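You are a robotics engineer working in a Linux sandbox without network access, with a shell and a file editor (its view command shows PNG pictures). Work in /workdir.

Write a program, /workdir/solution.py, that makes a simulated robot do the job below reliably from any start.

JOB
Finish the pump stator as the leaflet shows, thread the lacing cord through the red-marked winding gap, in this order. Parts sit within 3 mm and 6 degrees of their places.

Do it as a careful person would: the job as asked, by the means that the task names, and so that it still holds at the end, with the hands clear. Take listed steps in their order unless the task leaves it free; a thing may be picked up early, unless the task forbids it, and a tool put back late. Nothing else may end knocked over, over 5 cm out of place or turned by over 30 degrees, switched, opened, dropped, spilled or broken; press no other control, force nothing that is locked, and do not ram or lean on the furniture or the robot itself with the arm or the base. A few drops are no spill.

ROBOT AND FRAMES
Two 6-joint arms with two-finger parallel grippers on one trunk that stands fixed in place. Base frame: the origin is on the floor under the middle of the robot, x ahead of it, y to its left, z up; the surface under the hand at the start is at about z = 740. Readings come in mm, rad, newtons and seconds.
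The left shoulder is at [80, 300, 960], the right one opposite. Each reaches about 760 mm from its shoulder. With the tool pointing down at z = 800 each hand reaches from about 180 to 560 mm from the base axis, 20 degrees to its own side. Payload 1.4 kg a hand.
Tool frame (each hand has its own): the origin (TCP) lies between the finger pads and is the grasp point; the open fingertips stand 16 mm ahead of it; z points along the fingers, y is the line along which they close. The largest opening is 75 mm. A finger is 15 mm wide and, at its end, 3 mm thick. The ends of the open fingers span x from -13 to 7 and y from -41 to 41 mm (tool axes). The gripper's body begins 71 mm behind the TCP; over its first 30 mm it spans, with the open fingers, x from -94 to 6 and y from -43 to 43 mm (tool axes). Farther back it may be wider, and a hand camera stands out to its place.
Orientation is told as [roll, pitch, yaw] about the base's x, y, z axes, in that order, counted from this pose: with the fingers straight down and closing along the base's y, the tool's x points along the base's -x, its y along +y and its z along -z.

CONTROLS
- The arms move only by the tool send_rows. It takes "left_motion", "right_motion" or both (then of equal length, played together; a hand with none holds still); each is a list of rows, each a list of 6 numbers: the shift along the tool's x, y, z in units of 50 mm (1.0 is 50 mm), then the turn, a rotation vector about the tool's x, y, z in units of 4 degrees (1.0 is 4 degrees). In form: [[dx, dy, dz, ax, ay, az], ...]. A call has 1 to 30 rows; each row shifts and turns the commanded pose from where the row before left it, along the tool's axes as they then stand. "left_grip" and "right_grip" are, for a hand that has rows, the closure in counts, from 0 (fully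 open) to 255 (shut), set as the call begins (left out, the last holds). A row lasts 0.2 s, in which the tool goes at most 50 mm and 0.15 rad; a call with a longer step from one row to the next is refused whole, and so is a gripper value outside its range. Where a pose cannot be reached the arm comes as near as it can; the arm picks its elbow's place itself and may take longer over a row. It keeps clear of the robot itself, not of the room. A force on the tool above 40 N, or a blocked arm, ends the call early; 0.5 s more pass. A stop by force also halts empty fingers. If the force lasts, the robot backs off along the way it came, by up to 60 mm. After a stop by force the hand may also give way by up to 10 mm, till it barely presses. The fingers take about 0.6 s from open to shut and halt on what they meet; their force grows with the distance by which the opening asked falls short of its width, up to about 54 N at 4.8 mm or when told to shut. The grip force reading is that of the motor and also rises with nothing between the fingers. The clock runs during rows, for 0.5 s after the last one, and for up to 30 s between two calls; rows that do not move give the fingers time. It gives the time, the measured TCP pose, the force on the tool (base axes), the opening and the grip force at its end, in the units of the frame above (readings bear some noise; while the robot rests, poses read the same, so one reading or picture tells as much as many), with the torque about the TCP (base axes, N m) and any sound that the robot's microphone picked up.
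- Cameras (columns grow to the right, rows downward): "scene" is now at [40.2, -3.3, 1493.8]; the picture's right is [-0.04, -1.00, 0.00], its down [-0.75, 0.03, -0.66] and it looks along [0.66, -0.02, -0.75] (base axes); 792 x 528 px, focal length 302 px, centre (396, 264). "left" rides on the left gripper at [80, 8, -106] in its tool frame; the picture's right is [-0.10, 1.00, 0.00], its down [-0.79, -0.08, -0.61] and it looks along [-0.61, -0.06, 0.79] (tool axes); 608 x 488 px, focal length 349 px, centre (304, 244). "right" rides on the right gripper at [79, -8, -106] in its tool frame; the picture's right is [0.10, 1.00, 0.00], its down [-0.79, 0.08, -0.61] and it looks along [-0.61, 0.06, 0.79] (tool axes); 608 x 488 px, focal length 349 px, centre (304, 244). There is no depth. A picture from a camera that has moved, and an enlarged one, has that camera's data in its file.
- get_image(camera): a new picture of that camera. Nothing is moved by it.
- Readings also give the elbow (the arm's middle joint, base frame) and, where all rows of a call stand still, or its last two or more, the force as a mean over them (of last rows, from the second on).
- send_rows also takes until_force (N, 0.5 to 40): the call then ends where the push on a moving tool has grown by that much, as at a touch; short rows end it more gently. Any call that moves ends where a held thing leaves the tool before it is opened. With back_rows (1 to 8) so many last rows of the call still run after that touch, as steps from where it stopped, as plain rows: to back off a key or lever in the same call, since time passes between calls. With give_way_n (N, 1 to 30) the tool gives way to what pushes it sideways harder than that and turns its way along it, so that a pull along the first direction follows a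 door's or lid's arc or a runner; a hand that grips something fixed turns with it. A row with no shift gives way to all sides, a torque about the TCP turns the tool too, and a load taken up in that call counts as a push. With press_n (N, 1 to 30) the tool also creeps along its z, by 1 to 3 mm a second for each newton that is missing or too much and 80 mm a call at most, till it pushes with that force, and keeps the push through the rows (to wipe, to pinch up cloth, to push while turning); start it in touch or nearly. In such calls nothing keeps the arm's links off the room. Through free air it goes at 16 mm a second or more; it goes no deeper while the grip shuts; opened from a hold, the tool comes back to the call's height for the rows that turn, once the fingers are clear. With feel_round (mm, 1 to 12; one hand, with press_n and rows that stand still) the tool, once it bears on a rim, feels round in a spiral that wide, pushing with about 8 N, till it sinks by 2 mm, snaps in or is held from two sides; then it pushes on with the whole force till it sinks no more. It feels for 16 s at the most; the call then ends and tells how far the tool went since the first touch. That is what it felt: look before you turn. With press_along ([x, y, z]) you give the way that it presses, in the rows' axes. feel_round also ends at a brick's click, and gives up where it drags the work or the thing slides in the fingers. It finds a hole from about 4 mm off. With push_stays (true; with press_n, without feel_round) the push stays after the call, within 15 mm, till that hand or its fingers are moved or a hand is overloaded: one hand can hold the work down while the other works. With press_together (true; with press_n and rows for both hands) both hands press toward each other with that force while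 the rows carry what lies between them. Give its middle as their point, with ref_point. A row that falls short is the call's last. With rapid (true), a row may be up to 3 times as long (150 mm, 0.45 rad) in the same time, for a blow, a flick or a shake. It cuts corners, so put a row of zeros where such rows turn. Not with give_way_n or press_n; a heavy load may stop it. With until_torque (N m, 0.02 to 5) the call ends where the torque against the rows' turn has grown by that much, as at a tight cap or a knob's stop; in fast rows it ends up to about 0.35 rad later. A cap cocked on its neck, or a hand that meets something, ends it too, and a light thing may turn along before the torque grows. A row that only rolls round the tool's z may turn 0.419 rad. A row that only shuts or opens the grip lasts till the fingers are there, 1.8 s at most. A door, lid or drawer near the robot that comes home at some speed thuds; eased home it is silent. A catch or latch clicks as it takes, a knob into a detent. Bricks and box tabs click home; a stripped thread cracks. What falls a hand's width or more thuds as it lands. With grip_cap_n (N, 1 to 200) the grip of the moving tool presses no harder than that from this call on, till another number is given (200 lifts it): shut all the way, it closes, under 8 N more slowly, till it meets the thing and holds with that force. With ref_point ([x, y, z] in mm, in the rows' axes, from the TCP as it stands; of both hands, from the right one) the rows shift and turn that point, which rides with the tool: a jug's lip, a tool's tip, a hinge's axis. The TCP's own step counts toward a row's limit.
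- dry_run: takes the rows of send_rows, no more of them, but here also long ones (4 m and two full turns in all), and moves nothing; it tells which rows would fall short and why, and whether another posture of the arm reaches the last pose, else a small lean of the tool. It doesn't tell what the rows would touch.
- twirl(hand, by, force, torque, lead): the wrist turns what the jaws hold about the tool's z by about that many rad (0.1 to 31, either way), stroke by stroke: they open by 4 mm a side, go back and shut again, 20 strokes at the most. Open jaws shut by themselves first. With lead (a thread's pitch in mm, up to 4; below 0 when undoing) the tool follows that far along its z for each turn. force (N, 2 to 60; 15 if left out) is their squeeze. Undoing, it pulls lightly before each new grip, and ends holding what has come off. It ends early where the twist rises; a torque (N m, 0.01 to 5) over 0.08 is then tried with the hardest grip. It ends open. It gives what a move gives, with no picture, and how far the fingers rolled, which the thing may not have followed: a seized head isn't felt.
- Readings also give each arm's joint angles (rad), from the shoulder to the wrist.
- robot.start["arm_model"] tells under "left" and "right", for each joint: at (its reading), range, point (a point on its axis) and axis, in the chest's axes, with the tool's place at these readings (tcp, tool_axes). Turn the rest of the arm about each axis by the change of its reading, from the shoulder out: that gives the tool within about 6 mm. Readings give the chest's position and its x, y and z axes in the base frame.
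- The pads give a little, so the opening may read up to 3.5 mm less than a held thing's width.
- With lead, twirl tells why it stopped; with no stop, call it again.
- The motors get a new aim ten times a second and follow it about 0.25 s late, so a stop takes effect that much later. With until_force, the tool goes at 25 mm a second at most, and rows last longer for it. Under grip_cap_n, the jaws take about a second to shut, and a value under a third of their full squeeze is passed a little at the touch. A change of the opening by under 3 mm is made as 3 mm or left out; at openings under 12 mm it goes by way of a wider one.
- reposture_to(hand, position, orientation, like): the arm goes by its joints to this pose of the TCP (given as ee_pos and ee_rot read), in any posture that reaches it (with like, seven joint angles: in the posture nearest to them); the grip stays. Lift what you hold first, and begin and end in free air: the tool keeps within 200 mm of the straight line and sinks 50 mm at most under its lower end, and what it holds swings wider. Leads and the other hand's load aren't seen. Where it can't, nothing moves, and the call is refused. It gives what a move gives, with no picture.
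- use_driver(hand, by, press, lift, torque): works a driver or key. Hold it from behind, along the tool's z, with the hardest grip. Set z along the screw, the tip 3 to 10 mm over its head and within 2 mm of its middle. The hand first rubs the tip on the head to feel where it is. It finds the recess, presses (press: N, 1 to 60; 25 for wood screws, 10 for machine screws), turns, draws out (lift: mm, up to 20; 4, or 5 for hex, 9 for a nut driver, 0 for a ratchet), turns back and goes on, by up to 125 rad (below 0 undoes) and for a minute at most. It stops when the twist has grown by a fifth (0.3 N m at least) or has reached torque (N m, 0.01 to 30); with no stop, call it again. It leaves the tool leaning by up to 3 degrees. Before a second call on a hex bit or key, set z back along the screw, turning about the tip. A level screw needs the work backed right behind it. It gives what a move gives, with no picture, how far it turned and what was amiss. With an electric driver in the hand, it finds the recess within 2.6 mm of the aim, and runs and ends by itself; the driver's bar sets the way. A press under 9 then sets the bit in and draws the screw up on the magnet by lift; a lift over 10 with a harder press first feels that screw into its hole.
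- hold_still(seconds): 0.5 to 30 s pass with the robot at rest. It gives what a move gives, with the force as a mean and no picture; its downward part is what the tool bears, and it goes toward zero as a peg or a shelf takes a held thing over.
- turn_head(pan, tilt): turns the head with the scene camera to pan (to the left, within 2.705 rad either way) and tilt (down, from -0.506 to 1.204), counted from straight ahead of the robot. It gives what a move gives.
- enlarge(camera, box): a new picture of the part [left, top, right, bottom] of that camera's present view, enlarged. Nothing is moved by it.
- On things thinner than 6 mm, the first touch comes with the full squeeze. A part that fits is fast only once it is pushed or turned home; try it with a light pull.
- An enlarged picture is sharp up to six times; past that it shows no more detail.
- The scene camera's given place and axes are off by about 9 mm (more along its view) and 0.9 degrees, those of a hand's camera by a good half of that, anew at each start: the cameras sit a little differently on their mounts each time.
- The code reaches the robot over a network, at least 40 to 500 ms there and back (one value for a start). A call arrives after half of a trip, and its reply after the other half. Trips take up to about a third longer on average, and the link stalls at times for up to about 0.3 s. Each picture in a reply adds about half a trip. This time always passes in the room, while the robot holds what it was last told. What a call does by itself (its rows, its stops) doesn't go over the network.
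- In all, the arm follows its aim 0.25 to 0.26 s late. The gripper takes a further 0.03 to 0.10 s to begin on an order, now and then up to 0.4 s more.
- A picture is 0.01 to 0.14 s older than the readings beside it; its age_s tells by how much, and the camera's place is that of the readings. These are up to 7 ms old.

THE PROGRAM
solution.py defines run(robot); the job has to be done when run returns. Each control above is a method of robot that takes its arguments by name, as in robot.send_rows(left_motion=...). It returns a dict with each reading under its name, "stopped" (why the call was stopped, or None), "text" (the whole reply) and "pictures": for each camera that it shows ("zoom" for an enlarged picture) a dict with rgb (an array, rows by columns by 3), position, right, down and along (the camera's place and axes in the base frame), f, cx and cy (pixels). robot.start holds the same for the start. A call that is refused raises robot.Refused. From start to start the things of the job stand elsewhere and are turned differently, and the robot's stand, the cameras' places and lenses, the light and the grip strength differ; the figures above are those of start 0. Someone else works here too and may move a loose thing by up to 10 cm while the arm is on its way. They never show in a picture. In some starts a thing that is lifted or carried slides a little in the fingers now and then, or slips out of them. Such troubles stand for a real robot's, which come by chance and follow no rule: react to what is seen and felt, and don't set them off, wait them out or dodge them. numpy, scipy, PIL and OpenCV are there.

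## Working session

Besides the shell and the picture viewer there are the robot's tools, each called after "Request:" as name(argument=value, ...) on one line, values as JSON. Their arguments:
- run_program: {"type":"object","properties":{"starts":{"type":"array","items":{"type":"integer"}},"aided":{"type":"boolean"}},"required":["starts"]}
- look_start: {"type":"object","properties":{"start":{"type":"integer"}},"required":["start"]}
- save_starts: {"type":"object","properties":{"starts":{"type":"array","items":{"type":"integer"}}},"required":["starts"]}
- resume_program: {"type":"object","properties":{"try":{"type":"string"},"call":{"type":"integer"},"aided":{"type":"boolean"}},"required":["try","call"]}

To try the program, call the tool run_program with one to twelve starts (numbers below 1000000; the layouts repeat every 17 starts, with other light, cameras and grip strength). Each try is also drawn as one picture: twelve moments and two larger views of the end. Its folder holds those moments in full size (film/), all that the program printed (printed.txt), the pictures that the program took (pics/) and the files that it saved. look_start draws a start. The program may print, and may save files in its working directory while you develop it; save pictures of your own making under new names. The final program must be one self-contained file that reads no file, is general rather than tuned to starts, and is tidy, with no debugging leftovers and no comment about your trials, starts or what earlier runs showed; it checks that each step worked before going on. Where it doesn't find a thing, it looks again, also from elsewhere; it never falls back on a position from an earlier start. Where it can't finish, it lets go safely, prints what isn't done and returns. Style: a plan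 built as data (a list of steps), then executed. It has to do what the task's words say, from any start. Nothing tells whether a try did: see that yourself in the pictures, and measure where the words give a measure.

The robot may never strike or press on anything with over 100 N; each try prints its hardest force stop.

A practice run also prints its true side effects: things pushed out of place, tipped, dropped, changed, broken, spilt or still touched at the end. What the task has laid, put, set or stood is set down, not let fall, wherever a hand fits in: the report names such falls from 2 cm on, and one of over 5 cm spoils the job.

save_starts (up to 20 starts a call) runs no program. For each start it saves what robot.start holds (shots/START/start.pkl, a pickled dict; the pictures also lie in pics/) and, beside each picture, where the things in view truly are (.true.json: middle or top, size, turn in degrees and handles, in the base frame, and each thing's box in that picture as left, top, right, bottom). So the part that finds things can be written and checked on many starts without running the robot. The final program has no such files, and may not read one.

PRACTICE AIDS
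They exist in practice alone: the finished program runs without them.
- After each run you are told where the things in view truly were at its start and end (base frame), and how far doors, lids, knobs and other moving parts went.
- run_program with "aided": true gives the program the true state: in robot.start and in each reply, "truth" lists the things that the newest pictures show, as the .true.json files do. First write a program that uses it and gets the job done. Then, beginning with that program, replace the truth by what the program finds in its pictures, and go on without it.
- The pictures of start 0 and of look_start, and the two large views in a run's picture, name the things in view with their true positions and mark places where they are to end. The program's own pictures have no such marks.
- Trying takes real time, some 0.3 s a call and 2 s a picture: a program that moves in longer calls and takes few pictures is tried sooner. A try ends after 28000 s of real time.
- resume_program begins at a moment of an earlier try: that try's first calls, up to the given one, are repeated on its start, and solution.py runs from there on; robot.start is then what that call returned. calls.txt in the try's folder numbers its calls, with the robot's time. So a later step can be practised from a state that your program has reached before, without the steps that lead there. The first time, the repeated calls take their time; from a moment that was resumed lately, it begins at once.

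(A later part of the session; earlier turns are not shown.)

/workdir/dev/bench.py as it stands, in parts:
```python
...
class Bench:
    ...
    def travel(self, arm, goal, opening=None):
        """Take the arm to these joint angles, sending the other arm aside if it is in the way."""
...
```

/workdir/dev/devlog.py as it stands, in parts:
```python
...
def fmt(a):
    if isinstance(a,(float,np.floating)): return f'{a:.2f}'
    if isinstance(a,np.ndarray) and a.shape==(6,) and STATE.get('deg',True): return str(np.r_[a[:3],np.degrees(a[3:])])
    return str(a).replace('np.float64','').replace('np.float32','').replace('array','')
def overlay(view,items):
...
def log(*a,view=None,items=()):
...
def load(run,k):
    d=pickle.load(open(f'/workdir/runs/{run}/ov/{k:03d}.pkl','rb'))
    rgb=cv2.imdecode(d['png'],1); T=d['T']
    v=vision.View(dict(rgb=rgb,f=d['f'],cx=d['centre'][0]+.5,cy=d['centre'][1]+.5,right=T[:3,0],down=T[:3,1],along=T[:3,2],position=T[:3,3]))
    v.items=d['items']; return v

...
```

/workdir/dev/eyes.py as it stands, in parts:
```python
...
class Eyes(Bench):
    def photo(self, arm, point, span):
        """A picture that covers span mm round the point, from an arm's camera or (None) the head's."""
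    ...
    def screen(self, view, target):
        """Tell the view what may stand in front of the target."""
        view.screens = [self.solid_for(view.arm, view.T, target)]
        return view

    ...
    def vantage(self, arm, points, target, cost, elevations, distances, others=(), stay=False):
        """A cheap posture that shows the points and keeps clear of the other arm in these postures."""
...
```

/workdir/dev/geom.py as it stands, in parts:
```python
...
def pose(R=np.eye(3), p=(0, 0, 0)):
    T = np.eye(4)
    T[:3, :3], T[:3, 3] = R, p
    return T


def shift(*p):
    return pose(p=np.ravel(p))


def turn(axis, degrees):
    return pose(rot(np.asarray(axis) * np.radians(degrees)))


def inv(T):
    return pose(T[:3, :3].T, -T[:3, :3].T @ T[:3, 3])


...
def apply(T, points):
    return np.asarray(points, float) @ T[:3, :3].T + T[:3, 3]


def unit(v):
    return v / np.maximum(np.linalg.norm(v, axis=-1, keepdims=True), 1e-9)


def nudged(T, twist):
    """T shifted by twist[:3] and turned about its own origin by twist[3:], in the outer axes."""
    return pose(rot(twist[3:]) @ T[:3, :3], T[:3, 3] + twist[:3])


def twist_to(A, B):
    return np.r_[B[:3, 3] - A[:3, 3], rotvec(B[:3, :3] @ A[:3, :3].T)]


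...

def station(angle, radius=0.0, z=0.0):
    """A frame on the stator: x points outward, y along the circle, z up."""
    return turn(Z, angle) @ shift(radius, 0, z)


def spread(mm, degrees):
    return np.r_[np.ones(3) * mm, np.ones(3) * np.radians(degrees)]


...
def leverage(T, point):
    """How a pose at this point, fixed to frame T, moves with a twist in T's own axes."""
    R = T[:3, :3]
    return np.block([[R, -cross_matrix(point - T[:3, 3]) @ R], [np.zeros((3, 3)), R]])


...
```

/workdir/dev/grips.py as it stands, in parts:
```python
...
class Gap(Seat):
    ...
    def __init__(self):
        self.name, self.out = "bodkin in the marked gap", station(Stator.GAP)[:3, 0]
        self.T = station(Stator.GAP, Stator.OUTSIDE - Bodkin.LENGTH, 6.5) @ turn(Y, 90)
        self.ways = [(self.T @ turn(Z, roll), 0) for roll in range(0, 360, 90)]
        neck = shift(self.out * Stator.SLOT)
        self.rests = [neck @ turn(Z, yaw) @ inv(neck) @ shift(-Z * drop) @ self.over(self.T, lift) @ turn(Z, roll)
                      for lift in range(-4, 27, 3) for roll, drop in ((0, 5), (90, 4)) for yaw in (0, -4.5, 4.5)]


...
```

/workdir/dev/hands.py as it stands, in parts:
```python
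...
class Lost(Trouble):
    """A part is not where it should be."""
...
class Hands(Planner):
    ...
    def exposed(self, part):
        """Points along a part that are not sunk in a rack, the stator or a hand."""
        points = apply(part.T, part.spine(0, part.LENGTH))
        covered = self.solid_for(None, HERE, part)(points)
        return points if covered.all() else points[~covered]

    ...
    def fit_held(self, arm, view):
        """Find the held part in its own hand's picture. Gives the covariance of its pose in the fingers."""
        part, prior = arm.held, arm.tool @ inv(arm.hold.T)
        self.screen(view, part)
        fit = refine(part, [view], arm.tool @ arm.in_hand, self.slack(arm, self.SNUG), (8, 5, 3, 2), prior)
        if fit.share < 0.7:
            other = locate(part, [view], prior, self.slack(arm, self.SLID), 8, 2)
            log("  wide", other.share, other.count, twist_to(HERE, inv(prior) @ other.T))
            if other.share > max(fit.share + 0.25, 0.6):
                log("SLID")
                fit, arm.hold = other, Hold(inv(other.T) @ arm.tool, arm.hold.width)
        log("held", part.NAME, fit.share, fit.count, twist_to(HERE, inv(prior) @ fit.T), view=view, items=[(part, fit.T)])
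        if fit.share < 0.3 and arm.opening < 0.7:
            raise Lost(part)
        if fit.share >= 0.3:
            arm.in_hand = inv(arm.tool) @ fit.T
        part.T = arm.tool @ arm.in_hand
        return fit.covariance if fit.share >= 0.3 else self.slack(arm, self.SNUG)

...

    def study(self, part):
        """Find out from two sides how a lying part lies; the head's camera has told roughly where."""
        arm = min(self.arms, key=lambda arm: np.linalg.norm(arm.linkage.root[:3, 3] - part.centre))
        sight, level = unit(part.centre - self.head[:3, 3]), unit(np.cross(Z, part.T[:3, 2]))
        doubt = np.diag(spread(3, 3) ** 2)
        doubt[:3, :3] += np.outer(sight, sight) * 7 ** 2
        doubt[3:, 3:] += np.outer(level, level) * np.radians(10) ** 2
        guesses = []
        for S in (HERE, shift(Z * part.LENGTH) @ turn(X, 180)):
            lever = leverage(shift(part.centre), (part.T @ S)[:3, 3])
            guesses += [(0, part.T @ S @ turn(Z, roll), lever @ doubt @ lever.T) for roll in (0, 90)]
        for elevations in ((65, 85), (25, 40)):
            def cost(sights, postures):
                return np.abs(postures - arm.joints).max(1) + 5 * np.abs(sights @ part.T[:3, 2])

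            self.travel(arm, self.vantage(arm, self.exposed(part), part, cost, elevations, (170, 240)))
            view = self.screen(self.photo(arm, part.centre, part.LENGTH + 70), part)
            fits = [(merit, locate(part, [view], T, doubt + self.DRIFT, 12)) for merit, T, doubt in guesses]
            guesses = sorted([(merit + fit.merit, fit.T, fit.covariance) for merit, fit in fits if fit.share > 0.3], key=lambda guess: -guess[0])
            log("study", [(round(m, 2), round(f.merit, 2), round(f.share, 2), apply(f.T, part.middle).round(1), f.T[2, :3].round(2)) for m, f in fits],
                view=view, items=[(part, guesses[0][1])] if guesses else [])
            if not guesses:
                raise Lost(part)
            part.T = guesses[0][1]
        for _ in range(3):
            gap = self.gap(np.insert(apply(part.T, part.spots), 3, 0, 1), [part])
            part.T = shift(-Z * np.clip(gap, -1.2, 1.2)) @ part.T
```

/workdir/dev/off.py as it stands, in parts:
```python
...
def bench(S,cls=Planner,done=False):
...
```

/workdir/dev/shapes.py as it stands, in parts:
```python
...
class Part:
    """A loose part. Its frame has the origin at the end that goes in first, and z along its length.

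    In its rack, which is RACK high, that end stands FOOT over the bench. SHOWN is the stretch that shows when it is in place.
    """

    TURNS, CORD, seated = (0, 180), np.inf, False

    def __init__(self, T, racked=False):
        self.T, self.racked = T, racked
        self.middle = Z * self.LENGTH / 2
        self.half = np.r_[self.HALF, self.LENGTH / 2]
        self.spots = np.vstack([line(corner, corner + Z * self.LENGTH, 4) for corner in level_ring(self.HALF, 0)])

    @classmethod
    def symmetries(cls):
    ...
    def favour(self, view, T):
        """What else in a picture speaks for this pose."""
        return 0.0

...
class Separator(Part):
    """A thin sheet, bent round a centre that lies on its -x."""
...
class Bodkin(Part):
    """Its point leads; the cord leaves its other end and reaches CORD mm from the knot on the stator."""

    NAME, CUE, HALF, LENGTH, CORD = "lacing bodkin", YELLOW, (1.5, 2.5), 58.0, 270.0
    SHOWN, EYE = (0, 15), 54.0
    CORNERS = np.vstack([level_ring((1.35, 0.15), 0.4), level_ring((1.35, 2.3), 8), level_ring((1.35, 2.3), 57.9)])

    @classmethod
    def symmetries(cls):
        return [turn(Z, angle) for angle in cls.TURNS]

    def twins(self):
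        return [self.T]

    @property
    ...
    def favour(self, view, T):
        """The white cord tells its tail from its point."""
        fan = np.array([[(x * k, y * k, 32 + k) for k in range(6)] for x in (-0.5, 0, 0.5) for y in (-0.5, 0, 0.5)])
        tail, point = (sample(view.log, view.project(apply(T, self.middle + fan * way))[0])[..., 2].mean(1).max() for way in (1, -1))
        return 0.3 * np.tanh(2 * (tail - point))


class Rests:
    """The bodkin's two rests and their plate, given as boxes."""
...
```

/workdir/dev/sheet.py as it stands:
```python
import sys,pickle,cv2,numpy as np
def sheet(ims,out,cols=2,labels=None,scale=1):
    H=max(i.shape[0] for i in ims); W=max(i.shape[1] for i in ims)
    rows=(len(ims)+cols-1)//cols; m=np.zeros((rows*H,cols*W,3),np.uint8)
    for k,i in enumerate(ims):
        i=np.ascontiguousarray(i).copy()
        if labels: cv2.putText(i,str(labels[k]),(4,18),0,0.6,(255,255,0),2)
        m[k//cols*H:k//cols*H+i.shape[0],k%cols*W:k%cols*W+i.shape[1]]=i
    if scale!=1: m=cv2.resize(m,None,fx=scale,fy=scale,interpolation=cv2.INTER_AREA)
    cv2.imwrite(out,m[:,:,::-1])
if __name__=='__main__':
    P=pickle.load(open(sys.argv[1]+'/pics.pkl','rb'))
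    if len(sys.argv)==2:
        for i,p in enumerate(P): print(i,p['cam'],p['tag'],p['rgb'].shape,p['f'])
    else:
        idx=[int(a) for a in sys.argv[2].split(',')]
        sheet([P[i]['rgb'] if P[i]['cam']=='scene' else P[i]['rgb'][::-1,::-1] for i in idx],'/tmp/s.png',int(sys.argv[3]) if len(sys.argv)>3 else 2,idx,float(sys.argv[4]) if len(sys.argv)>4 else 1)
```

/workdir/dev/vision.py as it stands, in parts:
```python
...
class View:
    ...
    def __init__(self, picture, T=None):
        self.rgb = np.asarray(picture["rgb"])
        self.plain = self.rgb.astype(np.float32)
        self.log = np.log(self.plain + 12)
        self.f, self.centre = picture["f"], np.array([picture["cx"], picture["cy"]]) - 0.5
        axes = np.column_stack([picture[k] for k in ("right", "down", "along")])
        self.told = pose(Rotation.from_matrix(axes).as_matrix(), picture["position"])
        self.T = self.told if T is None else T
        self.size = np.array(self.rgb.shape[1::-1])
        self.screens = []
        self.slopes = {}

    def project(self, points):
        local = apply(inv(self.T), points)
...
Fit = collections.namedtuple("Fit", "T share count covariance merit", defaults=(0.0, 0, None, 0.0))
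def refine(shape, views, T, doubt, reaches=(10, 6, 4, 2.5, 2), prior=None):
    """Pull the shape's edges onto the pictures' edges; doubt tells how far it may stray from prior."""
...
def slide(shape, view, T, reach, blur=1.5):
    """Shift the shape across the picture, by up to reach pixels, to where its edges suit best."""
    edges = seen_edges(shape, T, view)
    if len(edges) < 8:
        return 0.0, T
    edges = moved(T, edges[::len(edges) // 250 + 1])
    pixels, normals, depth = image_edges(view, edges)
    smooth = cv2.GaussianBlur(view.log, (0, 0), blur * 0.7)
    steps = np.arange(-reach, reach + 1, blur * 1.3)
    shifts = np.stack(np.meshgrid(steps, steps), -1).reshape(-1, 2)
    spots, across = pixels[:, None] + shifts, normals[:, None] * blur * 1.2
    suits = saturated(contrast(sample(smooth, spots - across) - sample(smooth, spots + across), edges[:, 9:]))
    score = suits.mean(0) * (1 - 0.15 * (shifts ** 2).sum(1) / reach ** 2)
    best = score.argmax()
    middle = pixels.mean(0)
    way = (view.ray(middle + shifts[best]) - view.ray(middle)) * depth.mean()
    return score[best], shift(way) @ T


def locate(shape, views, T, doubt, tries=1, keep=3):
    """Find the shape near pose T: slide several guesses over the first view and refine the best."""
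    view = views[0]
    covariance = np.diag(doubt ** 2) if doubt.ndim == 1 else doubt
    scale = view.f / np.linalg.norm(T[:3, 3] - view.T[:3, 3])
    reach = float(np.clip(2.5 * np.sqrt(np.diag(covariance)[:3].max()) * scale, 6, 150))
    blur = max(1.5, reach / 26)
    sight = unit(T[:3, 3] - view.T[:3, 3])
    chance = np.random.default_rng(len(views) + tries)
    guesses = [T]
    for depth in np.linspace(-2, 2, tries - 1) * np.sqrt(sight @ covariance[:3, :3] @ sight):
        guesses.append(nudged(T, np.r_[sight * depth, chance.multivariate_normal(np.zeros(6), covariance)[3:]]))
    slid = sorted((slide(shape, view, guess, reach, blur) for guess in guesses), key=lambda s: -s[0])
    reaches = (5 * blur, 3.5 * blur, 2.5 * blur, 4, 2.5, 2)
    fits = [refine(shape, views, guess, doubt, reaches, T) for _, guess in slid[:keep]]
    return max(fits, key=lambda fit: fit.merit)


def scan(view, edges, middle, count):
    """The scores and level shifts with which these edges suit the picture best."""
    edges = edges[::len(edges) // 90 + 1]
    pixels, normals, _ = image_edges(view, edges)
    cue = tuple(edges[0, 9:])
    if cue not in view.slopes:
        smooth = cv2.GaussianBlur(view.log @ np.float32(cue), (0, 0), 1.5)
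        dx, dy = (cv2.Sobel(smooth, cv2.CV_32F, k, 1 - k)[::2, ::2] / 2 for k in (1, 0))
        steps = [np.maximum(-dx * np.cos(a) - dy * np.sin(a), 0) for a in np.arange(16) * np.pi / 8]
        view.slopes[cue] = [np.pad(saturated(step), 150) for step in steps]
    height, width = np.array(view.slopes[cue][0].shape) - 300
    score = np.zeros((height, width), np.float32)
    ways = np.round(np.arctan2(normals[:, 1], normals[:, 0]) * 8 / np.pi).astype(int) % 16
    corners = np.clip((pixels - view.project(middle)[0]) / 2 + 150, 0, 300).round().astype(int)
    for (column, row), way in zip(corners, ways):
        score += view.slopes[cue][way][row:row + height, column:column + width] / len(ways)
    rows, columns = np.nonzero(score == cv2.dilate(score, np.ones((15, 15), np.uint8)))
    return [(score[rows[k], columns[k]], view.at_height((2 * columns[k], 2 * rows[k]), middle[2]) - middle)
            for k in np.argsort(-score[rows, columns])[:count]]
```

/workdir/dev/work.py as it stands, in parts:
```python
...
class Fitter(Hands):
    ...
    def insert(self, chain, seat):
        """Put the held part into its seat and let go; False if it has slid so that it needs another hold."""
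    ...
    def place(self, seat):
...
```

View /tmp/s.png

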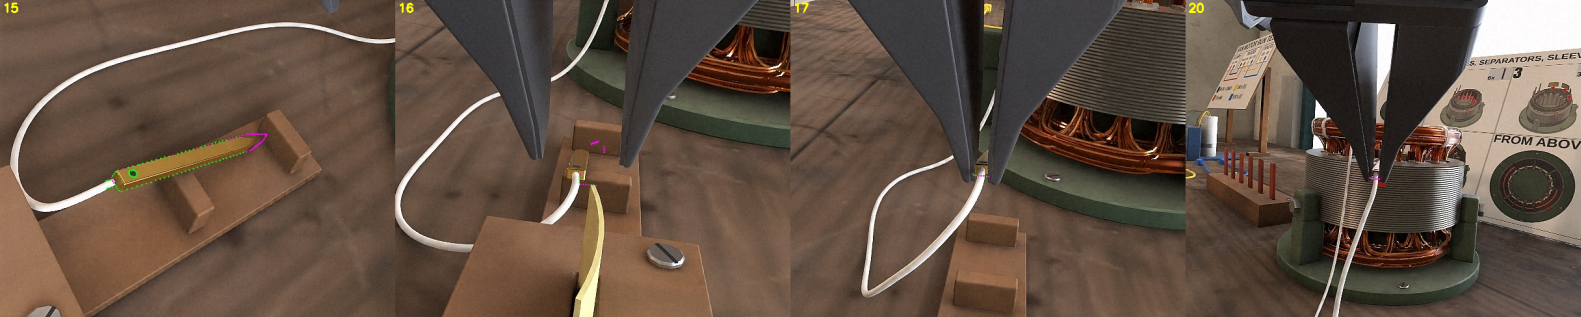

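```bash
cd /workdir/dev; mkdir -p bak/c5; cp *.py bak/c5/; python3 - <<'E'
import re
s=open('hands.py').read()
i=s.index('    def study(self, part):')
s=s[:i]+'''    def sight_rests(self, view):
        """Set a hand camera's picture right by the bodkin's rests, if it shows them."""
        origin = shift(self.racks[-2][0])
        rests = Rests([(middle - origin[:3, 3], half) for middle, half in self.racks[-3:]])
        view.screens = [lambda points: np.any([(np.abs(points - middle) < half - 0.3).all(1) for middle, half in self.racks], 0)]
        fit = locate(rests, [view], origin, np.r_[4, 4, 3, np.radians([0.5, 0.5, 1])], 8)
        log("rests", fit.share, fit.count, twist_to(origin, fit.T), view=view, items=[(rests, fit.T)])
        if fit.share > 0.45 and fit.count > 40:
            view.T = origin @ inv(fit.T) @ view.T

    def vague(self, part, T, camera, doubt):
        """The covariance of a lying part's pose that this one camera has seen."""
        centre = apply(T, part.middle)
        sight, level = unit(centre - camera[:3, 3]), unit(np.cross(Z, T[:3, 2]))
        covariance = np.diag(doubt ** 2)
        covariance[:3, :3] += np.outer(sight, sight) * 6 ** 2
        covariance[3:, 3:] += np.outer(level, level) * np.radians(9) ** 2
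        lever = leverage(shift(centre), T[:3, 3])
        return lever @ covariance @ lever.T

    def weigh(self, part, view, guesses, camera, doubt):
        """The best of these rated poses, which that camera gave, after a fit to another picture."""
        fits = [(merit, locate(part, [view], T, self.vague(part, T, camera, doubt), 16)) for merit, T in guesses]
        rated = [(merit + fit.merit + part.favour(view, fit.T), fit.T) for merit, fit in fits if fit.share > 0.35]
        rated = sorted(rated, key=lambda guess: -guess[0])[:4]
        log("study", [(round(m, 2), round(f.merit, 2), round(f.share, 2), apply(f.T, part.middle).round(1), f.T[2, :3].round(2)) for m, f in fits],
            view=view, items=[(part, rated[0][1])] if rated else [])
        if not rated:
            raise Lost(part)
        return rated

    def study(self, part):
        """Find out from two sides how a lying part lies; the head's camera has told roughly where."""
        arm = min(self.arms, key=lambda arm: np.linalg.norm(arm.linkage.root[:3, 3] - part.centre))
        guesses, camera, doubt = [(0, part.T @ S) for S in part.LOOKALIKES], self.head, spread(3, 3)
        for elevations in ((65, 85), (25, 40)):
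            def cost(sights, postures):
                return np.abs(postures - arm.joints).max(1) + 5 * np.abs(sights @ part.T[:3, 2])

            self.travel(arm, self.vantage(arm, self.exposed(part), part, cost, elevations, (170, 240)))
            view = self.photo(arm, part.centre, part.LENGTH + 70)
            self.sight_rests(view)
            guesses = self.weigh(part, self.screen(view, part), guesses, camera, doubt)
            part.T, camera, doubt = guesses[0][1], view.T, spread(1.2, 1.2)
        for _ in range(3):
            gap = self.gap(np.insert(apply(part.T, part.spots), 3, 0, 1), [part])
            part.T = shift(-Z * np.clip(gap, -1.2, 1.2)) @ part.T
'''
s=s.replace("if other.share > max(fit.share + 0.25, 0.6):","if other.share > max(fit.share + 0.25, 0.6) and other.count > 15:")
open('hands.py','w').write(s)
s=open('shapes.py').read()
s=s.replace('''    TURNS, CORD, seated = (0, 180), np.inf, False
''','''    TURNS, LOOKALIKES, CORD, seated = (0, 180), (HERE, turn(Z, 90)), np.inf, False
''')
s=s.replace('''    In its rack, which is RACK high, that end stands FOOT over the bench. SHOWN is the stretch that shows when it is in place.
''','''    In its rack, which is RACK high, that end stands FOOT over the bench. SHOWN is the stretch that shows when it is in place.
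    LOOKALIKES are the turns that can't be told from afar when it lies.
''')
s=s.replace('''    SHOWN, EYE = (0, 15), 54.0
''','''    SHOWN, EYE = (0, 15), 54.0
    LOOKALIKES = [flip @ turn(Z, roll) for flip in (HERE, shift(Z * LENGTH) @ turn(X, 180)) for roll in range(0, 360, 90)]
''')
open('shapes.py','w').write(s)
s=open('grips.py').read()
s=s.replace("for roll, drop in ((0, 5), (90, 4))","for roll, drop in ((0, 5), (90, 4), (180, 5))")
open('grips.py','w').write(s)
E
cat > /tmp/t8.py <<'E'
import devlog,pickle,time,glob
devlog.STATE['offline']=True
from lace import *
from sheet import sheet
ims=[]
for run in ('019_start18','019_start0','019_start24'):
    b=pickle.load(open(sorted(glob.glob(f'/workdir/runs/{run}/cp/*.pkl'),key=lambda f:int(f.split('/')[-1][:-4]))[0],'rb'))
    b.racks[-3:]=[(m,np.array(h)) for (m,_),(_,h) in zip(b.racks[-3:],Separator.RACK_END[1:])]
    part=b.parts[-1]
    guesses, camera, doubt = [(0, part.T @ S) for S in part.LOOKALIKES], b.head, spread(3, 3)
    for k in (13,14):
        v=devlog.load(run,k); v.arm=None
        b.sight_rests(v)
        t=time.time()
        guesses=b.weigh(part,v,guesses,camera,doubt)
        part.T, camera, doubt = guesses[0][1], v.T, spread(1.2, 1.2)
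        print('   =>',[(round(m,2),apply(T,part.middle).round(1),T[2,:3].round(2),T[1,2].round(2)) for m,T in guesses],time.time()-t)
        ims.append(devlog.overlay(v,[(part,guesses[0][1])]))
sheet(ims,'/tmp/s.png',3,None,0.65)
E
./py /tmp/t8.py | grep -v study | cut -c1-400 | sed 's/np.float64//g;s/array//g'
```

```text
    0 c0 t0 rests 0.84 138 [-4.73 -1.   -0.9   0.01  0.05  0.32] 
   => [((1.05), ([ -55.6, -156.8,  -89.7]), ([ 0.09, -1.  , -0.01]), (-1.0)), ((1.05), ([ -55.6, -156.8,  -89.7]), ([-0.09,  1.  , -0.01]), (-1.0)), ((0.69), ([ -55.6, -158.2,  -87.9]), ([-1.  , -0.  , -0.01]), (-1.0)), ((0.63), ([ -55.6, -158.2,  -88.1]), ([ 1.  ,  0.  , -0.01]), np.float
    3 c0 t0 rests 0.76 109 [-4.37 -1.17 -2.53 -0.11 -0.01  0.28] 
   => [((1.93), ([ -55.3, -156.9,  -88.5]), ([-0.09,  1.  ,  0.  ]), (-1.0)), ((1.83), ([ -55.3, -156.8,  -88.6]), ([ 0.09, -1.  , -0.  ]), (-1.0)), ((1.46), ([ -55.5, -156.8,  -88.5]), ([-1., -0., -0.]), (-1.0)), ((1.37), ([ -55.5, -156.8,  -88.5]), ([ 1.,  0., -0.]), (-1.0))] 1
    5 c0 t0 rests 0.60 102 [-3.16 -1.21  2.11  0.11  0.01  0.56] 
   => [((0.99), ([ -77.6, -148.3,  -84.7]), ([-1., -0.,  0.]), (-1.0)), ((0.99), ([ -77.5, -148.2,  -84.1]), ([ 1.  , -0.01,  0.04]), (-1.0)), ((0.74), ([ -77.2, -149.3,  -81.4]), ([-0.  , -1.  , -0.02]), (-1.0)), ((0.74), ([ -77.2, -149.2,  -81.4]), ([ 0.  ,  1.  , -0.02]), (-1.
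    8 c0 t0 rests 0.68 97 [-3.49 -1.61 -1.85 -0.13 -0.01  0.45] 
   => [((1.89), ([ -76.3, -147.9,  -79.7]), ([ 1.  , -0.01, -0.01]), (-1.0)), ((1.86), ([ -76.2, -147.9,  -79.8]), ([-1.  ,  0.  , -0.01]), (-1.0)), ((1.47), ([ -76.5, -148. ,  -79.3]), ([ 0.,  1., -0.]), (-1.0)), ((1.43), ([ -76.5, -148. ,  -79.4]), ([-0., -1., -0.]), (-1.0))] 1
   10 c0 t0 rests 0.83 137 [-0.14 -3.54  1.72 -0.    0.05  0.23] 
   => [((1.03), ([ -75.8, -162.6,  -86.1]), ([-0.99, -0.01, -0.15]), (-0.99)), ((0.97), ([ -75.7, -162.2,  -87.1]), ([ 0.98,  0.02, -0.21]), (-0.98)), ((0.8), ([ -75.3, -163.5,  -83.4]), ([-0.06,  0.98, -0.19]), (-0.98)), ((0.8), ([ -75.3, -163.5,  -83.4]), ([ 0.06, -0.98, -0.19]), np.floa
   13 c0 t0 rests 0.77 167 [-0.66 -2.21  1.24 -0.15  0.25  0.66] 
   => [((1.47), ([ -74.6, -163.1,  -99.7]), ([-0.06,  1.  , -0.06]), (-1.0)), ((1.41), ([ -74.6, -163.1,  -99.7]), ([ 0.06, -1.  , -0.06]), (-1.0))] 1.6549513339996338
```

View /tmp/s.png

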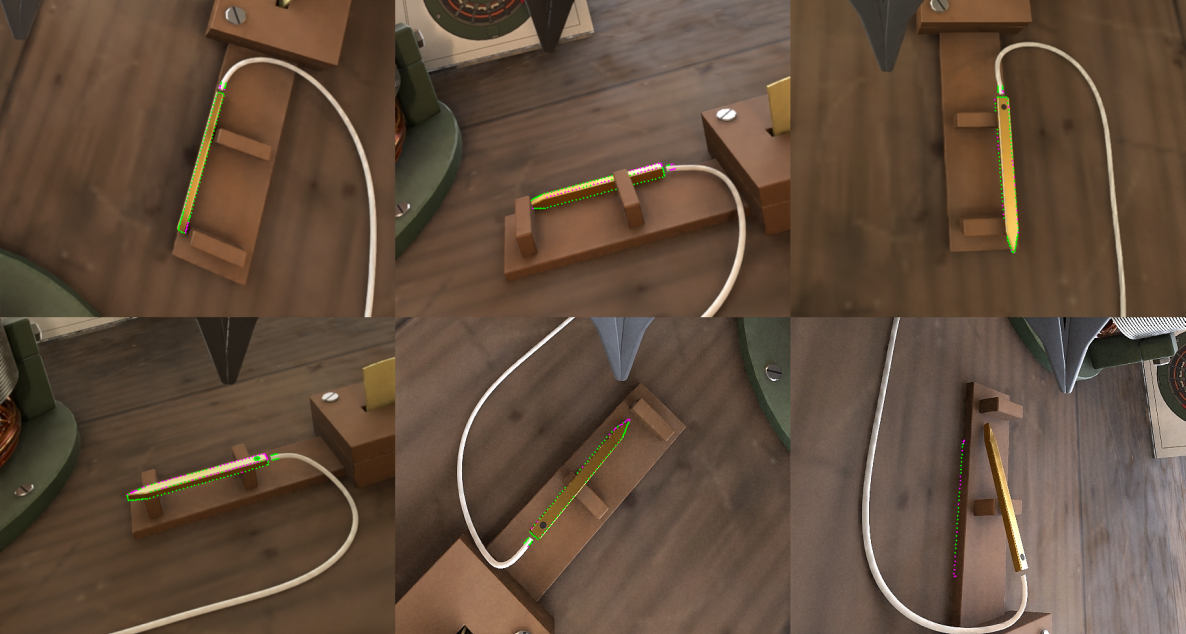

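```bash
cd /workdir/dev; python3 - <<'E'
s=open('vision.py').read()
old=s[s.index('def locate('):s.index('def scan(')]
new='''def best_fit(shape, views, guesses, stray, prior, doubt, keep=3):
    """Slide the guesses over the first view by up to stray mm, and refine the best of them."""
    view = views[0]
    reach = float(np.clip(stray * view.f / np.linalg.norm(prior[:3, 3] - view.T[:3, 3]), 6, 150))
    blur = max(1.5, reach / 26)
    slid = sorted((slide(shape, view, guess, reach, blur) for guess in guesses), key=lambda s: -s[0])
    reaches = (5 * blur, 3.5 * blur, 2.5 * blur, 4, 2.5, 2)
    fits = [refine(shape, views, guess, doubt, reaches, prior) for _, guess in slid[:keep]]
    return max(fits, key=lambda fit: fit.merit, default=Fit(prior))


def locate(shape, views, T, doubt, tries=1, keep=3):
    """Find the shape near pose T, from so many guesses."""
    covariance = np.diag(doubt ** 2) if doubt.ndim == 1 else doubt
    sight = unit(T[:3, 3] - views[0].T[:3, 3])
    chance = np.random.default_rng(len(views) + tries)
    guesses = [T]
    for depth in np.linspace(-2, 2, tries - 1) * np.sqrt(sight @ covariance[:3, :3] @ sight):
        guesses.append(nudged(T, np.r_[sight * depth, chance.multivariate_normal(np.zeros(6), covariance)[3:]]))
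    return best_fit(shape, views, guesses, 2.5 * np.sqrt(np.diag(covariance)[:3].max()), T, doubt, keep)


'''
s=s.replace(old,new)
s=s.replace('''        self.slopes = {}

''','''        self.slopes, self.blurred = {}, {}

''')
s=s.replace('''    smooth = cv2.GaussianBlur(view.log, (0, 0), blur * 0.7)
    steps = np.arange''','''    if blur not in view.blurred:
        view.blurred[blur] = cv2.GaussianBlur(view.log, (0, 0), blur * 0.7)
    smooth = view.blurred[blur]
    steps = np.arange''')
open('vision.py','w').write(s)

s=open('geom.py').read()
s=s.replace('''def station(''','''def along(way):
    """A frame with x along this way and y level."""
    level = unit(np.cross(Z, way))
    return pose(np.column_stack([way, level, np.cross(way, level)]))


def station(''').replace('def along(way)','def headed(way)')
open('geom.py','w').write(s)

s=open('hands.py').read()
old=s[s.index('    def vague('):s.index('    def study(')]
new='''    def hovering(self, part, T):
        """The gap between a part at this pose and what it would rest on."""
        return self.gap(np.insert(apply(T, part.spots), 3, 0, 1), [part])

    def refit_lying(self, part, view, T, camera, doubt):
        """Fit a lying part, which another camera saw at T, trying all resting poses that look the same from there."""
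        centre, axis = apply(T, part.middle), T[:3, 2]
        sight = unit(centre - camera[:3, 3])
        hinge = unit(np.cross(sight, axis))
        poses = [shift(centre + sight * depth) @ headed(turn(hinge, angle)[:3, :3] @ axis) @ inv(headed(axis)) @ shift(-centre) @ T
                 for depth in np.arange(-15, 16, 3.0) for angle in range(-32, 33, 4)]
        covariance = np.diag(doubt ** 2)
        covariance[:3, :3] += np.outer(sight, sight) * 6 ** 2
        covariance[3:, 3:] += np.outer(hinge, hinge) * np.radians(10) ** 2
        lever = leverage(shift(centre), T[:3, 3])
        resting = [each for each in poses if abs(self.hovering(part, each)) < 1.9]
        return best_fit(part, [view], resting, 2.5 * doubt[0], T, lever @ covariance @ lever.T)

    def weigh(self, part, view, guesses, camera, doubt):
        """The best of these rated poses, which that camera gave, after a fit to another picture."""
        fits = [(merit, self.refit_lying(part, view, T, camera, doubt)) for merit, T in guesses]
        rated = [(merit + fit.merit + part.favour(view, fit.T), fit.T) for merit, fit in fits if fit.share > 0.35 and fit.count > 20]
        rated = sorted(rated, key=lambda guess: -guess[0])[:4]
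        log("study", [(round(m, 2), round(f.merit, 2), round(f.share, 2), apply(f.T, part.middle).round(1), f.T[2, :3].round(2)) for m, f in fits],
            view=view, items=[(part, rated[0][1])] if rated else [])
        if not rated:
            raise Lost(part)
        return rated

'''
s=s.replace(old,new)
s=s.replace('''            gap = self.gap(np.insert(apply(part.T, part.spots), 3, 0, 1), [part])
            part.T = shift(-Z * np.clip(gap, -1.2, 1.2)) @ part.T''','''            part.T = shift(-Z * np.clip(self.hovering(part, part.T), -1.2, 1.2)) @ part.T''')
open('hands.py','w').write(s)
E
./py /tmp/t8.py | grep -v study | sed 's/np.float64//g;s/array//g' | cut -c1-400 
```

```text
    0 c0 t0 rests 0.84 138 [-4.73 -1.   -0.9   0.01  0.05  0.32] 
   => [((1.06), ([ -55.6, -156.8,  -89.7]), ([ 0.09, -1.  , -0.  ]), (-1.0)), ((1.06), ([ -55.6, -156.8,  -89.7]), ([-0.09,  1.  , -0.  ]), (-1.0)), ((0.47), ([ -55.6, -157.3,  -89.6]), ([0.09, 1.  , 0.01]), (1.0)), ((0.47), ([ -55.6, -157.3,  -89.6]), ([-0.09, -1.  ,  0.01]), (1.0))] 6.5790534019470215
    7 c0 t0 rests 0.76 109 [-4.37 -1.17 -2.53 -0.11 -0.01  0.28] 
   => [((1.95), ([ -55.3, -156.9,  -88.5]), ([-0.09,  1.  ,  0.  ]), (-1.0)), ((1.88), ([ -55.3, -156.9,  -88.5]), ([ 0.09, -1.  ,  0.  ]), (-1.0)), ((0.59), ([ -55.4, -157.2,  -88.8]), ([-0.09, -1.  ,  0.02]), (1.0)), ((0.54), ([ -55.4, -157.2,  -88.8]), ([0.09, 1.  , 0.02]), (1.0))] 2.0439846515655518
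   10 c0 t0 rests 0.60 102 [-3.16 -1.21  2.11  0.11  0.01  0.56] 
   => [((0.98), ([ -77.5, -148.2,  -84.1]), ([ 1.  , -0.01,  0.01]), (-1.0)), ((0.96), ([ -77.6, -148.3,  -84.6]), ([-1.  , -0.  ,  0.01]), (-1.0)), ((0.74), ([ -77.1, -149.2,  -81.3]), ([-0.  , -1.  , -0.01]), (-1.0)), ((0.74), ([ -77.1, -149.2,  -81.3]), ([ 0.  ,  1.  , -0.01]), (-1.0))] 4.108839511871338
   14 c0 t0 rests 0.68 97 [-3.49 -1.61 -1.85 -0.13 -0.01  0.45] 
   => [((1.89), ([ -76.3, -147.8,  -79.7]), ([ 1.  , -0.01, -0.  ]), (-1.0)), ((1.83), ([ -76.2, -147.9,  -79.8]), ([-1.,  0., -0.]), (-1.0)), ((1.48), ([ -76.5, -148. ,  -79.3]), ([ 0.  ,  1.  , -0.01]), (-1.0)), ((1.44), ([ -76.5, -148. ,  -79.4]), ([-0.  , -1.  , -0.01]), (-1.0))] 2.6691417694091797
   17 c0 t0 rests 0.83 137 [-0.14 -3.54  1.72 -0.    0.05  0.23] 
   => [((1.09), ([ -75.9, -161.6,  -84.6]), ([-0.97,  0.03,  0.24]), (-0.97)), ((1.07), ([ -75.9, -161.4,  -84.1]), ([ 0.96, -0.03,  0.27]), (-0.96)), ((0.77), ([ -75. , -161.5,  -84.9]), ([-0.03, -0.98,  0.21]), (-0.98)), ((0.77), ([ -75. , -161.5,  -84.9]), ([0.03, 0.98, 0.21]), (-0.98))] 5.325355291366577
   23 c0 t0 rests 0.77 167 [-0.66 -2.21  1.24 -0.15  0.25  0.66] 
   => [((2.06), ([ -76.3, -161.4,  -80.3]), ([-0.95,  0.03,  0.31]), (-0.95)), ((2.05), ([ -76.3, -161.4,  -80.3]), ([ 0.95, -0.03,  0.31]), (-0.95)), ((1.48), ([ -75.4, -161.4,  -80.6]), ([0.03, 0.95, 0.31]), (-0.95))] 1.6888654232025146
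```

```bash
cd /workdir; ls runs; for r in runs/019_* runs/018_* runs/017_*; do echo $r; grep -h "^ *[0-9]* c[0-9]* t[0-9]* \(blue sleeve\|yellow sleeve\|red sleeve\|phase separator\|slot wedge\|bodkin\) \[" $r/log.txt | sed 's/, (\[[^]]*\]))//g; s/((//g; s/)//g' | cut -c1-130; done 2>/dev/null | head -70
```

```text
002_start0
003_start7
004_start7
005_start7
006_start0
007_start16
008_start0
008_start19
008_start24
009_start0
009_start19
010_start0
010_start19
011_start0
012_start0
012_start19
013_start0
014_start0
015_start0
016_start0
016_start18
016_start28
017_start0
017_start18
017_start24
018_start0
018_start10
018_start18
018_start2
018_start24
019_start0
019_start18
019_start24
020_start0
021_start0
runs/019_start0
   18 c9 t6 blue sleeve [0.77, 0.75, 0.75, 0.19, 0.19, 0.18, 0.15, 0.12, 0.11, 0.1] 
   18 c9 t6 yellow sleeve [0.55, 0.55, 0.25, 0.17, 0.12, 0.11, 0.11, 0.1, 0.09, 0.09] 
   18 c9 t6 red sleeve [0.79, 0.3, 0.29, 0.26, 0.26, 0.26, 0.25, 0.25, 0.23, 0.19] 
   18 c9 t6 phase separator [0.44, 0.44, 0.44, 0.42, 0.42, 0.41, 0.31, 0.21, 0.18, 0.14] 
   18 c9 t6 slot wedge [0.69, 0.66, 0.65, 0.65, 0.65, 0.64, 0.54, 0.32, 0.27, 0.21] 
   24 c10 t6 bodkin [0.45, (0.66, ([ -74., -152.,  -85.], 0.26, (0.49, ([ -74., -153.,  -85.], 0.21, (0.4, ([ 58., -47., -85.], 0.
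runs/019_start18
   20 c9 t6 blue sleeve [0.76, 0.75, 0.74, 0.17, 0.16, 0.16, 0.13, 0.13, 0.11, 0.1] 
   20 c9 t6 yellow sleeve [0.69, 0.58, 0.2, 0.16, 0.15, 0.14, 0.13, 0.12, 0.1, 0.1] 
   20 c9 t6 red sleeve [0.78, 0.34, 0.32, 0.29, 0.27, 0.25, 0.25, 0.19, 0.14, 0.12] 
   20 c9 t6 phase separator [0.45, 0.45, 0.44, 0.43, 0.43, 0.43, 0.23, 0.17, 0.16, 0.16] 
   20 c9 t6 slot wedge [0.67, 0.67, 0.67, 0.66, 0.65, 0.65, 0.61, 0.32, 0.27, 0.16] 
   25 c10 t6 bodkin [0.34, (0.57, ([ -58., -158.,  -85.], 0.19, (0.37, ([ -59., -159.,  -85.], 0.25, (0.44, ([ 50., -44., -85.], 0
runs/019_start24
   18 c9 t6 blue sleeve [0.75, 0.74, 0.74, 0.23, 0.16, 0.16, 0.09, 0.08, 0.08, 0.08] 
   18 c9 t6 yellow sleeve [0.62, 0.61, 0.27, 0.2, 0.18, 0.12, 0.11, 0.1, 0.1, 0.1] 
   18 c9 t6 red sleeve [0.77, 0.36, 0.31, 0.26, 0.25, 0.24, 0.23, 0.21, 0.18, 0.18] 
   18 c9 t6 phase separator [0.43, 0.42, 0.42, 0.42, 0.41, 0.41, 0.15, 0.14, 0.13, 0.11] 
   18 c9 t6 slot wedge [0.69, 0.67, 0.67, 0.66, 0.64, 0.63, 0.61, 0.61, 0.31, 0.25] 
   22 c10 t6 bodkin [0.37, (0.65, ([ -73., -164.,  -85.], 0.23, (0.41, ([ -73., -166.,  -85.], 0.22, (0.4, ([ -73., -165.,  -85.],
runs/018_start0
   17 c9 t6 blue sleeve [0.76, 0.76, 0.75, 0.19, 0.19, 0.19, 0.15, 0.15, 0.13, 0.1] 
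   17 c9 t6 yellow sleeve [0.64, 0.63, 0.23, 0.17, 0.15, 0.12, 0.11, 0.09, 0.09, 0.09] 
   17 c9 t6 red sleeve [0.78, 0.3, 0.29, 0.26, 0.25, 0.25, 0.25, 0.25, 0.23, 0.16] 
   17 c9 t6 phase separator [0.45, 0.44, 0.43, 0.42, 0.42, 0.4, 0.31, 0.2, 0.18, 0.17] 
   17 c9 t6 slot wedge [0.69, 0.67, 0.66, 0.66, 0.65, 0.64, 0.54, 0.31, 0.29, 0.21] 
   24 c10 t6 bodkin [0.37, (0.67, ([ -74., -152.,  -85.], 0.28, (0.48, ([ -74., -152.,  -85.], 0.26, (0.44, ([ 59., -48., -85.], 0
runs/018_start10
   19 c9 t6 blue sleeve [0.78, 0.77, 0.76, 0.2, 0.17, 0.11, 0.11, 0.1, 0.1, 0.08] 
   19 c9 t6 yellow sleeve [0.58, 0.57, 0.28, 0.16, 0.14, 0.11, 0.1, 0.1, 0.1, 0.09] 
   19 c9 t6 red sleeve [0.79, 0.77, 0.36, 0.32, 0.29, 0.28, 0.25, 0.24, 0.24, 0.1] 
   19 c9 t6 phase separator [0.46, 0.45, 0.42, 0.39, 0.34, 0.33, 0.33, 0.22, 0.19] 
   19 c9 t6 slot wedge [0.7, 0.68, 0.68, 0.65, 0.64, 0.64, 0.64, 0.61, 0.37, 0.26] 
   27 c10 t6 bodkin [0.49, (0.65, ([ -65., -154.,  -85.], 0.34, (0.58, ([ -65., -156.,  -85.], 0.26, (0.49, ([ 50., -58., -85.], 0
runs/018_start18
   19 c9 t6 blue sleeve [0.76, 0.74, 0.74, 0.16, 0.16, 0.16, 0.13, 0.13, 0.11, 0.1] 
   19 c9 t6 yellow sleeve [0.69, 0.69, 0.2, 0.14, 0.14, 0.13, 0.13, 0.12, 0.1, 0.1] 
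   19 c9 t6 red sleeve [0.78, 0.34, 0.32, 0.29, 0.28, 0.25, 0.24, 0.2, 0.13, 0.13] 
   19 c9 t6 phase separator [0.45, 0.45, 0.44, 0.43, 0.43, 0.42, 0.23, 0.16, 0.16, 0.16] 
   19 c9 t6 slot wedge [0.67, 0.67, 0.67, 0.65, 0.64, 0.64, 0.61, 0.32, 0.27, 0.16] 
   26 c10 t6 bodkin [0.3, (0.49, ([ -58., -158.,  -85.], 0.18, (0.35, ([ -59., -158.,  -85.], 0.22, (0.44, ([ 56., -48., -85.], 0.
runs/018_start2
   17 c9 t7 blue sleeve [0.74, 0.73, 0.73, 0.24, 0.23, 0.23, 0.18, 0.17, 0.15, 0.12] 
   17 c9 t7 yellow sleeve [0.51, 0.5, 0.27, 0.24, 0.21, 0.15, 0.13, 0.13, 0.13, 0.11] 
   17 c9 t7 red sleeve [0.76, 0.39, 0.36, 0.35, 0.34, 0.29, 0.25, 0.24, 0.23, 0.16] 
   17 c9 t7 phase separator [0.47, 0.45, 0.45, 0.44, 0.43, 0.41, 0.17, 0.17, 0.16, 0.15] 
   17 c9 t7 slot wedge [0.68, 0.67, 0.67, 0.66, 0.66, 0.59, 0.56, 0.3, 0.18, 0.18] 
   24 c10 t7 bodkin [0.33, (0.57, ([ -59., -150.,  -85.], 0.27, (0.47, ([ 50., -59., -85.], 0.23, (0.42, ([ 45., -54., -85.], 0.25
runs/018_start24
   18 c9 t6 blue sleeve [0.75, 0.74, 0.74, 0.23, 0.15, 0.15, 0.09, 0.09, 0.09, 0.09] 
   18 c9 t6 yellow sleeve [0.64, 0.64, 0.23, 0.21, 0.19, 0.12, 0.11, 0.11, 0.1, 0.1] 
   18 c9 t6 red sleeve [0.78, 0.35, 0.33, 0.27, 0.25, 0.24, 0.21, 0.21, 0.18, 0.18] 
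   18 c9 t6 phase separator [0.44, 0.43, 0.42, 0.41, 0.4, 0.39, 0.14, 0.14, 0.13, 0.12] 
   18 c9 t6 slot wedge [0.69, 0.68, 0.67, 0.66, 0.63, 0.63, 0.62, 0.61, 0.3, 0.25] 
   25 c10 t6 bodkin [0.45, (0.69, ([ -72., -166.,  -85.], 0.3, (0.53, ([ -72., -166.,  -85.], 0.18, (0.4, ([ -73., -164.,  -85.], 
runs/017_start0
   19 c9 t6 blue sleeve [0.73, 0.71, 0.71, 0.2, 0.2, 0.17, 0.16, 0.15, 0.14, 0.14] 
   19 c9 t6 yellow sleeve [0.53, 0.52, 0.22, 0.18, 0.17, 0.15, 0.14, 0.14, 0.13, 0.13] 
   19 c9 t6 red sleeve [0.77, 0.45, 0.31, 0.26, 0.26, 0.26, 0.26, 0.2, 0.19, 0.17] 
   19 c9 t6 phase separator [0.44, 0.43, 0.43, 0.42, 0.41, 0.41, 0.31, 0.2, 0.18, 0.18] 
   19 c9 t6 slot wedge [0.68, 0.68, 0.67, 0.66, 0.66, 0.65, 0.63, 0.3, 0.25, 0.24] 
runs/017_start18
   18 c9 t6 blue sleeve [0.74, 0.73, 0.72, 0.17, 0.15, 0.14, 0.14, 0.14, 0.14, 0.14] 
   18 c9 t6 yellow sleeve [0.47, 0.47, 0.19, 0.18, 0.16, 0.15, 0.15, 0.15, 0.14, 0.13] 
   18 c9 t6 red sleeve [0.74, 0.36, 0.3, 0.29, 0.28, 0.25, 0.25, 0.21, 0.16, 0.15] 
   18 c9 t6 phase separator [0.45, 0.45, 0.44, 0.43, 0.43, 0.42, 0.25, 0.16, 0.16, 0.16] 
   18 c9 t6 slot wedge [0.68, 0.67, 0.67, 0.65, 0.65, 0.64, 0.61, 0.32, 0.27, 0.13] 
runs/017_start24
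   19 c9 t6 blue sleeve [0.75, 0.72, 0.72, 0.28, 0.17, 0.16, 0.14, 0.14, 0.13, 0.13] 
```

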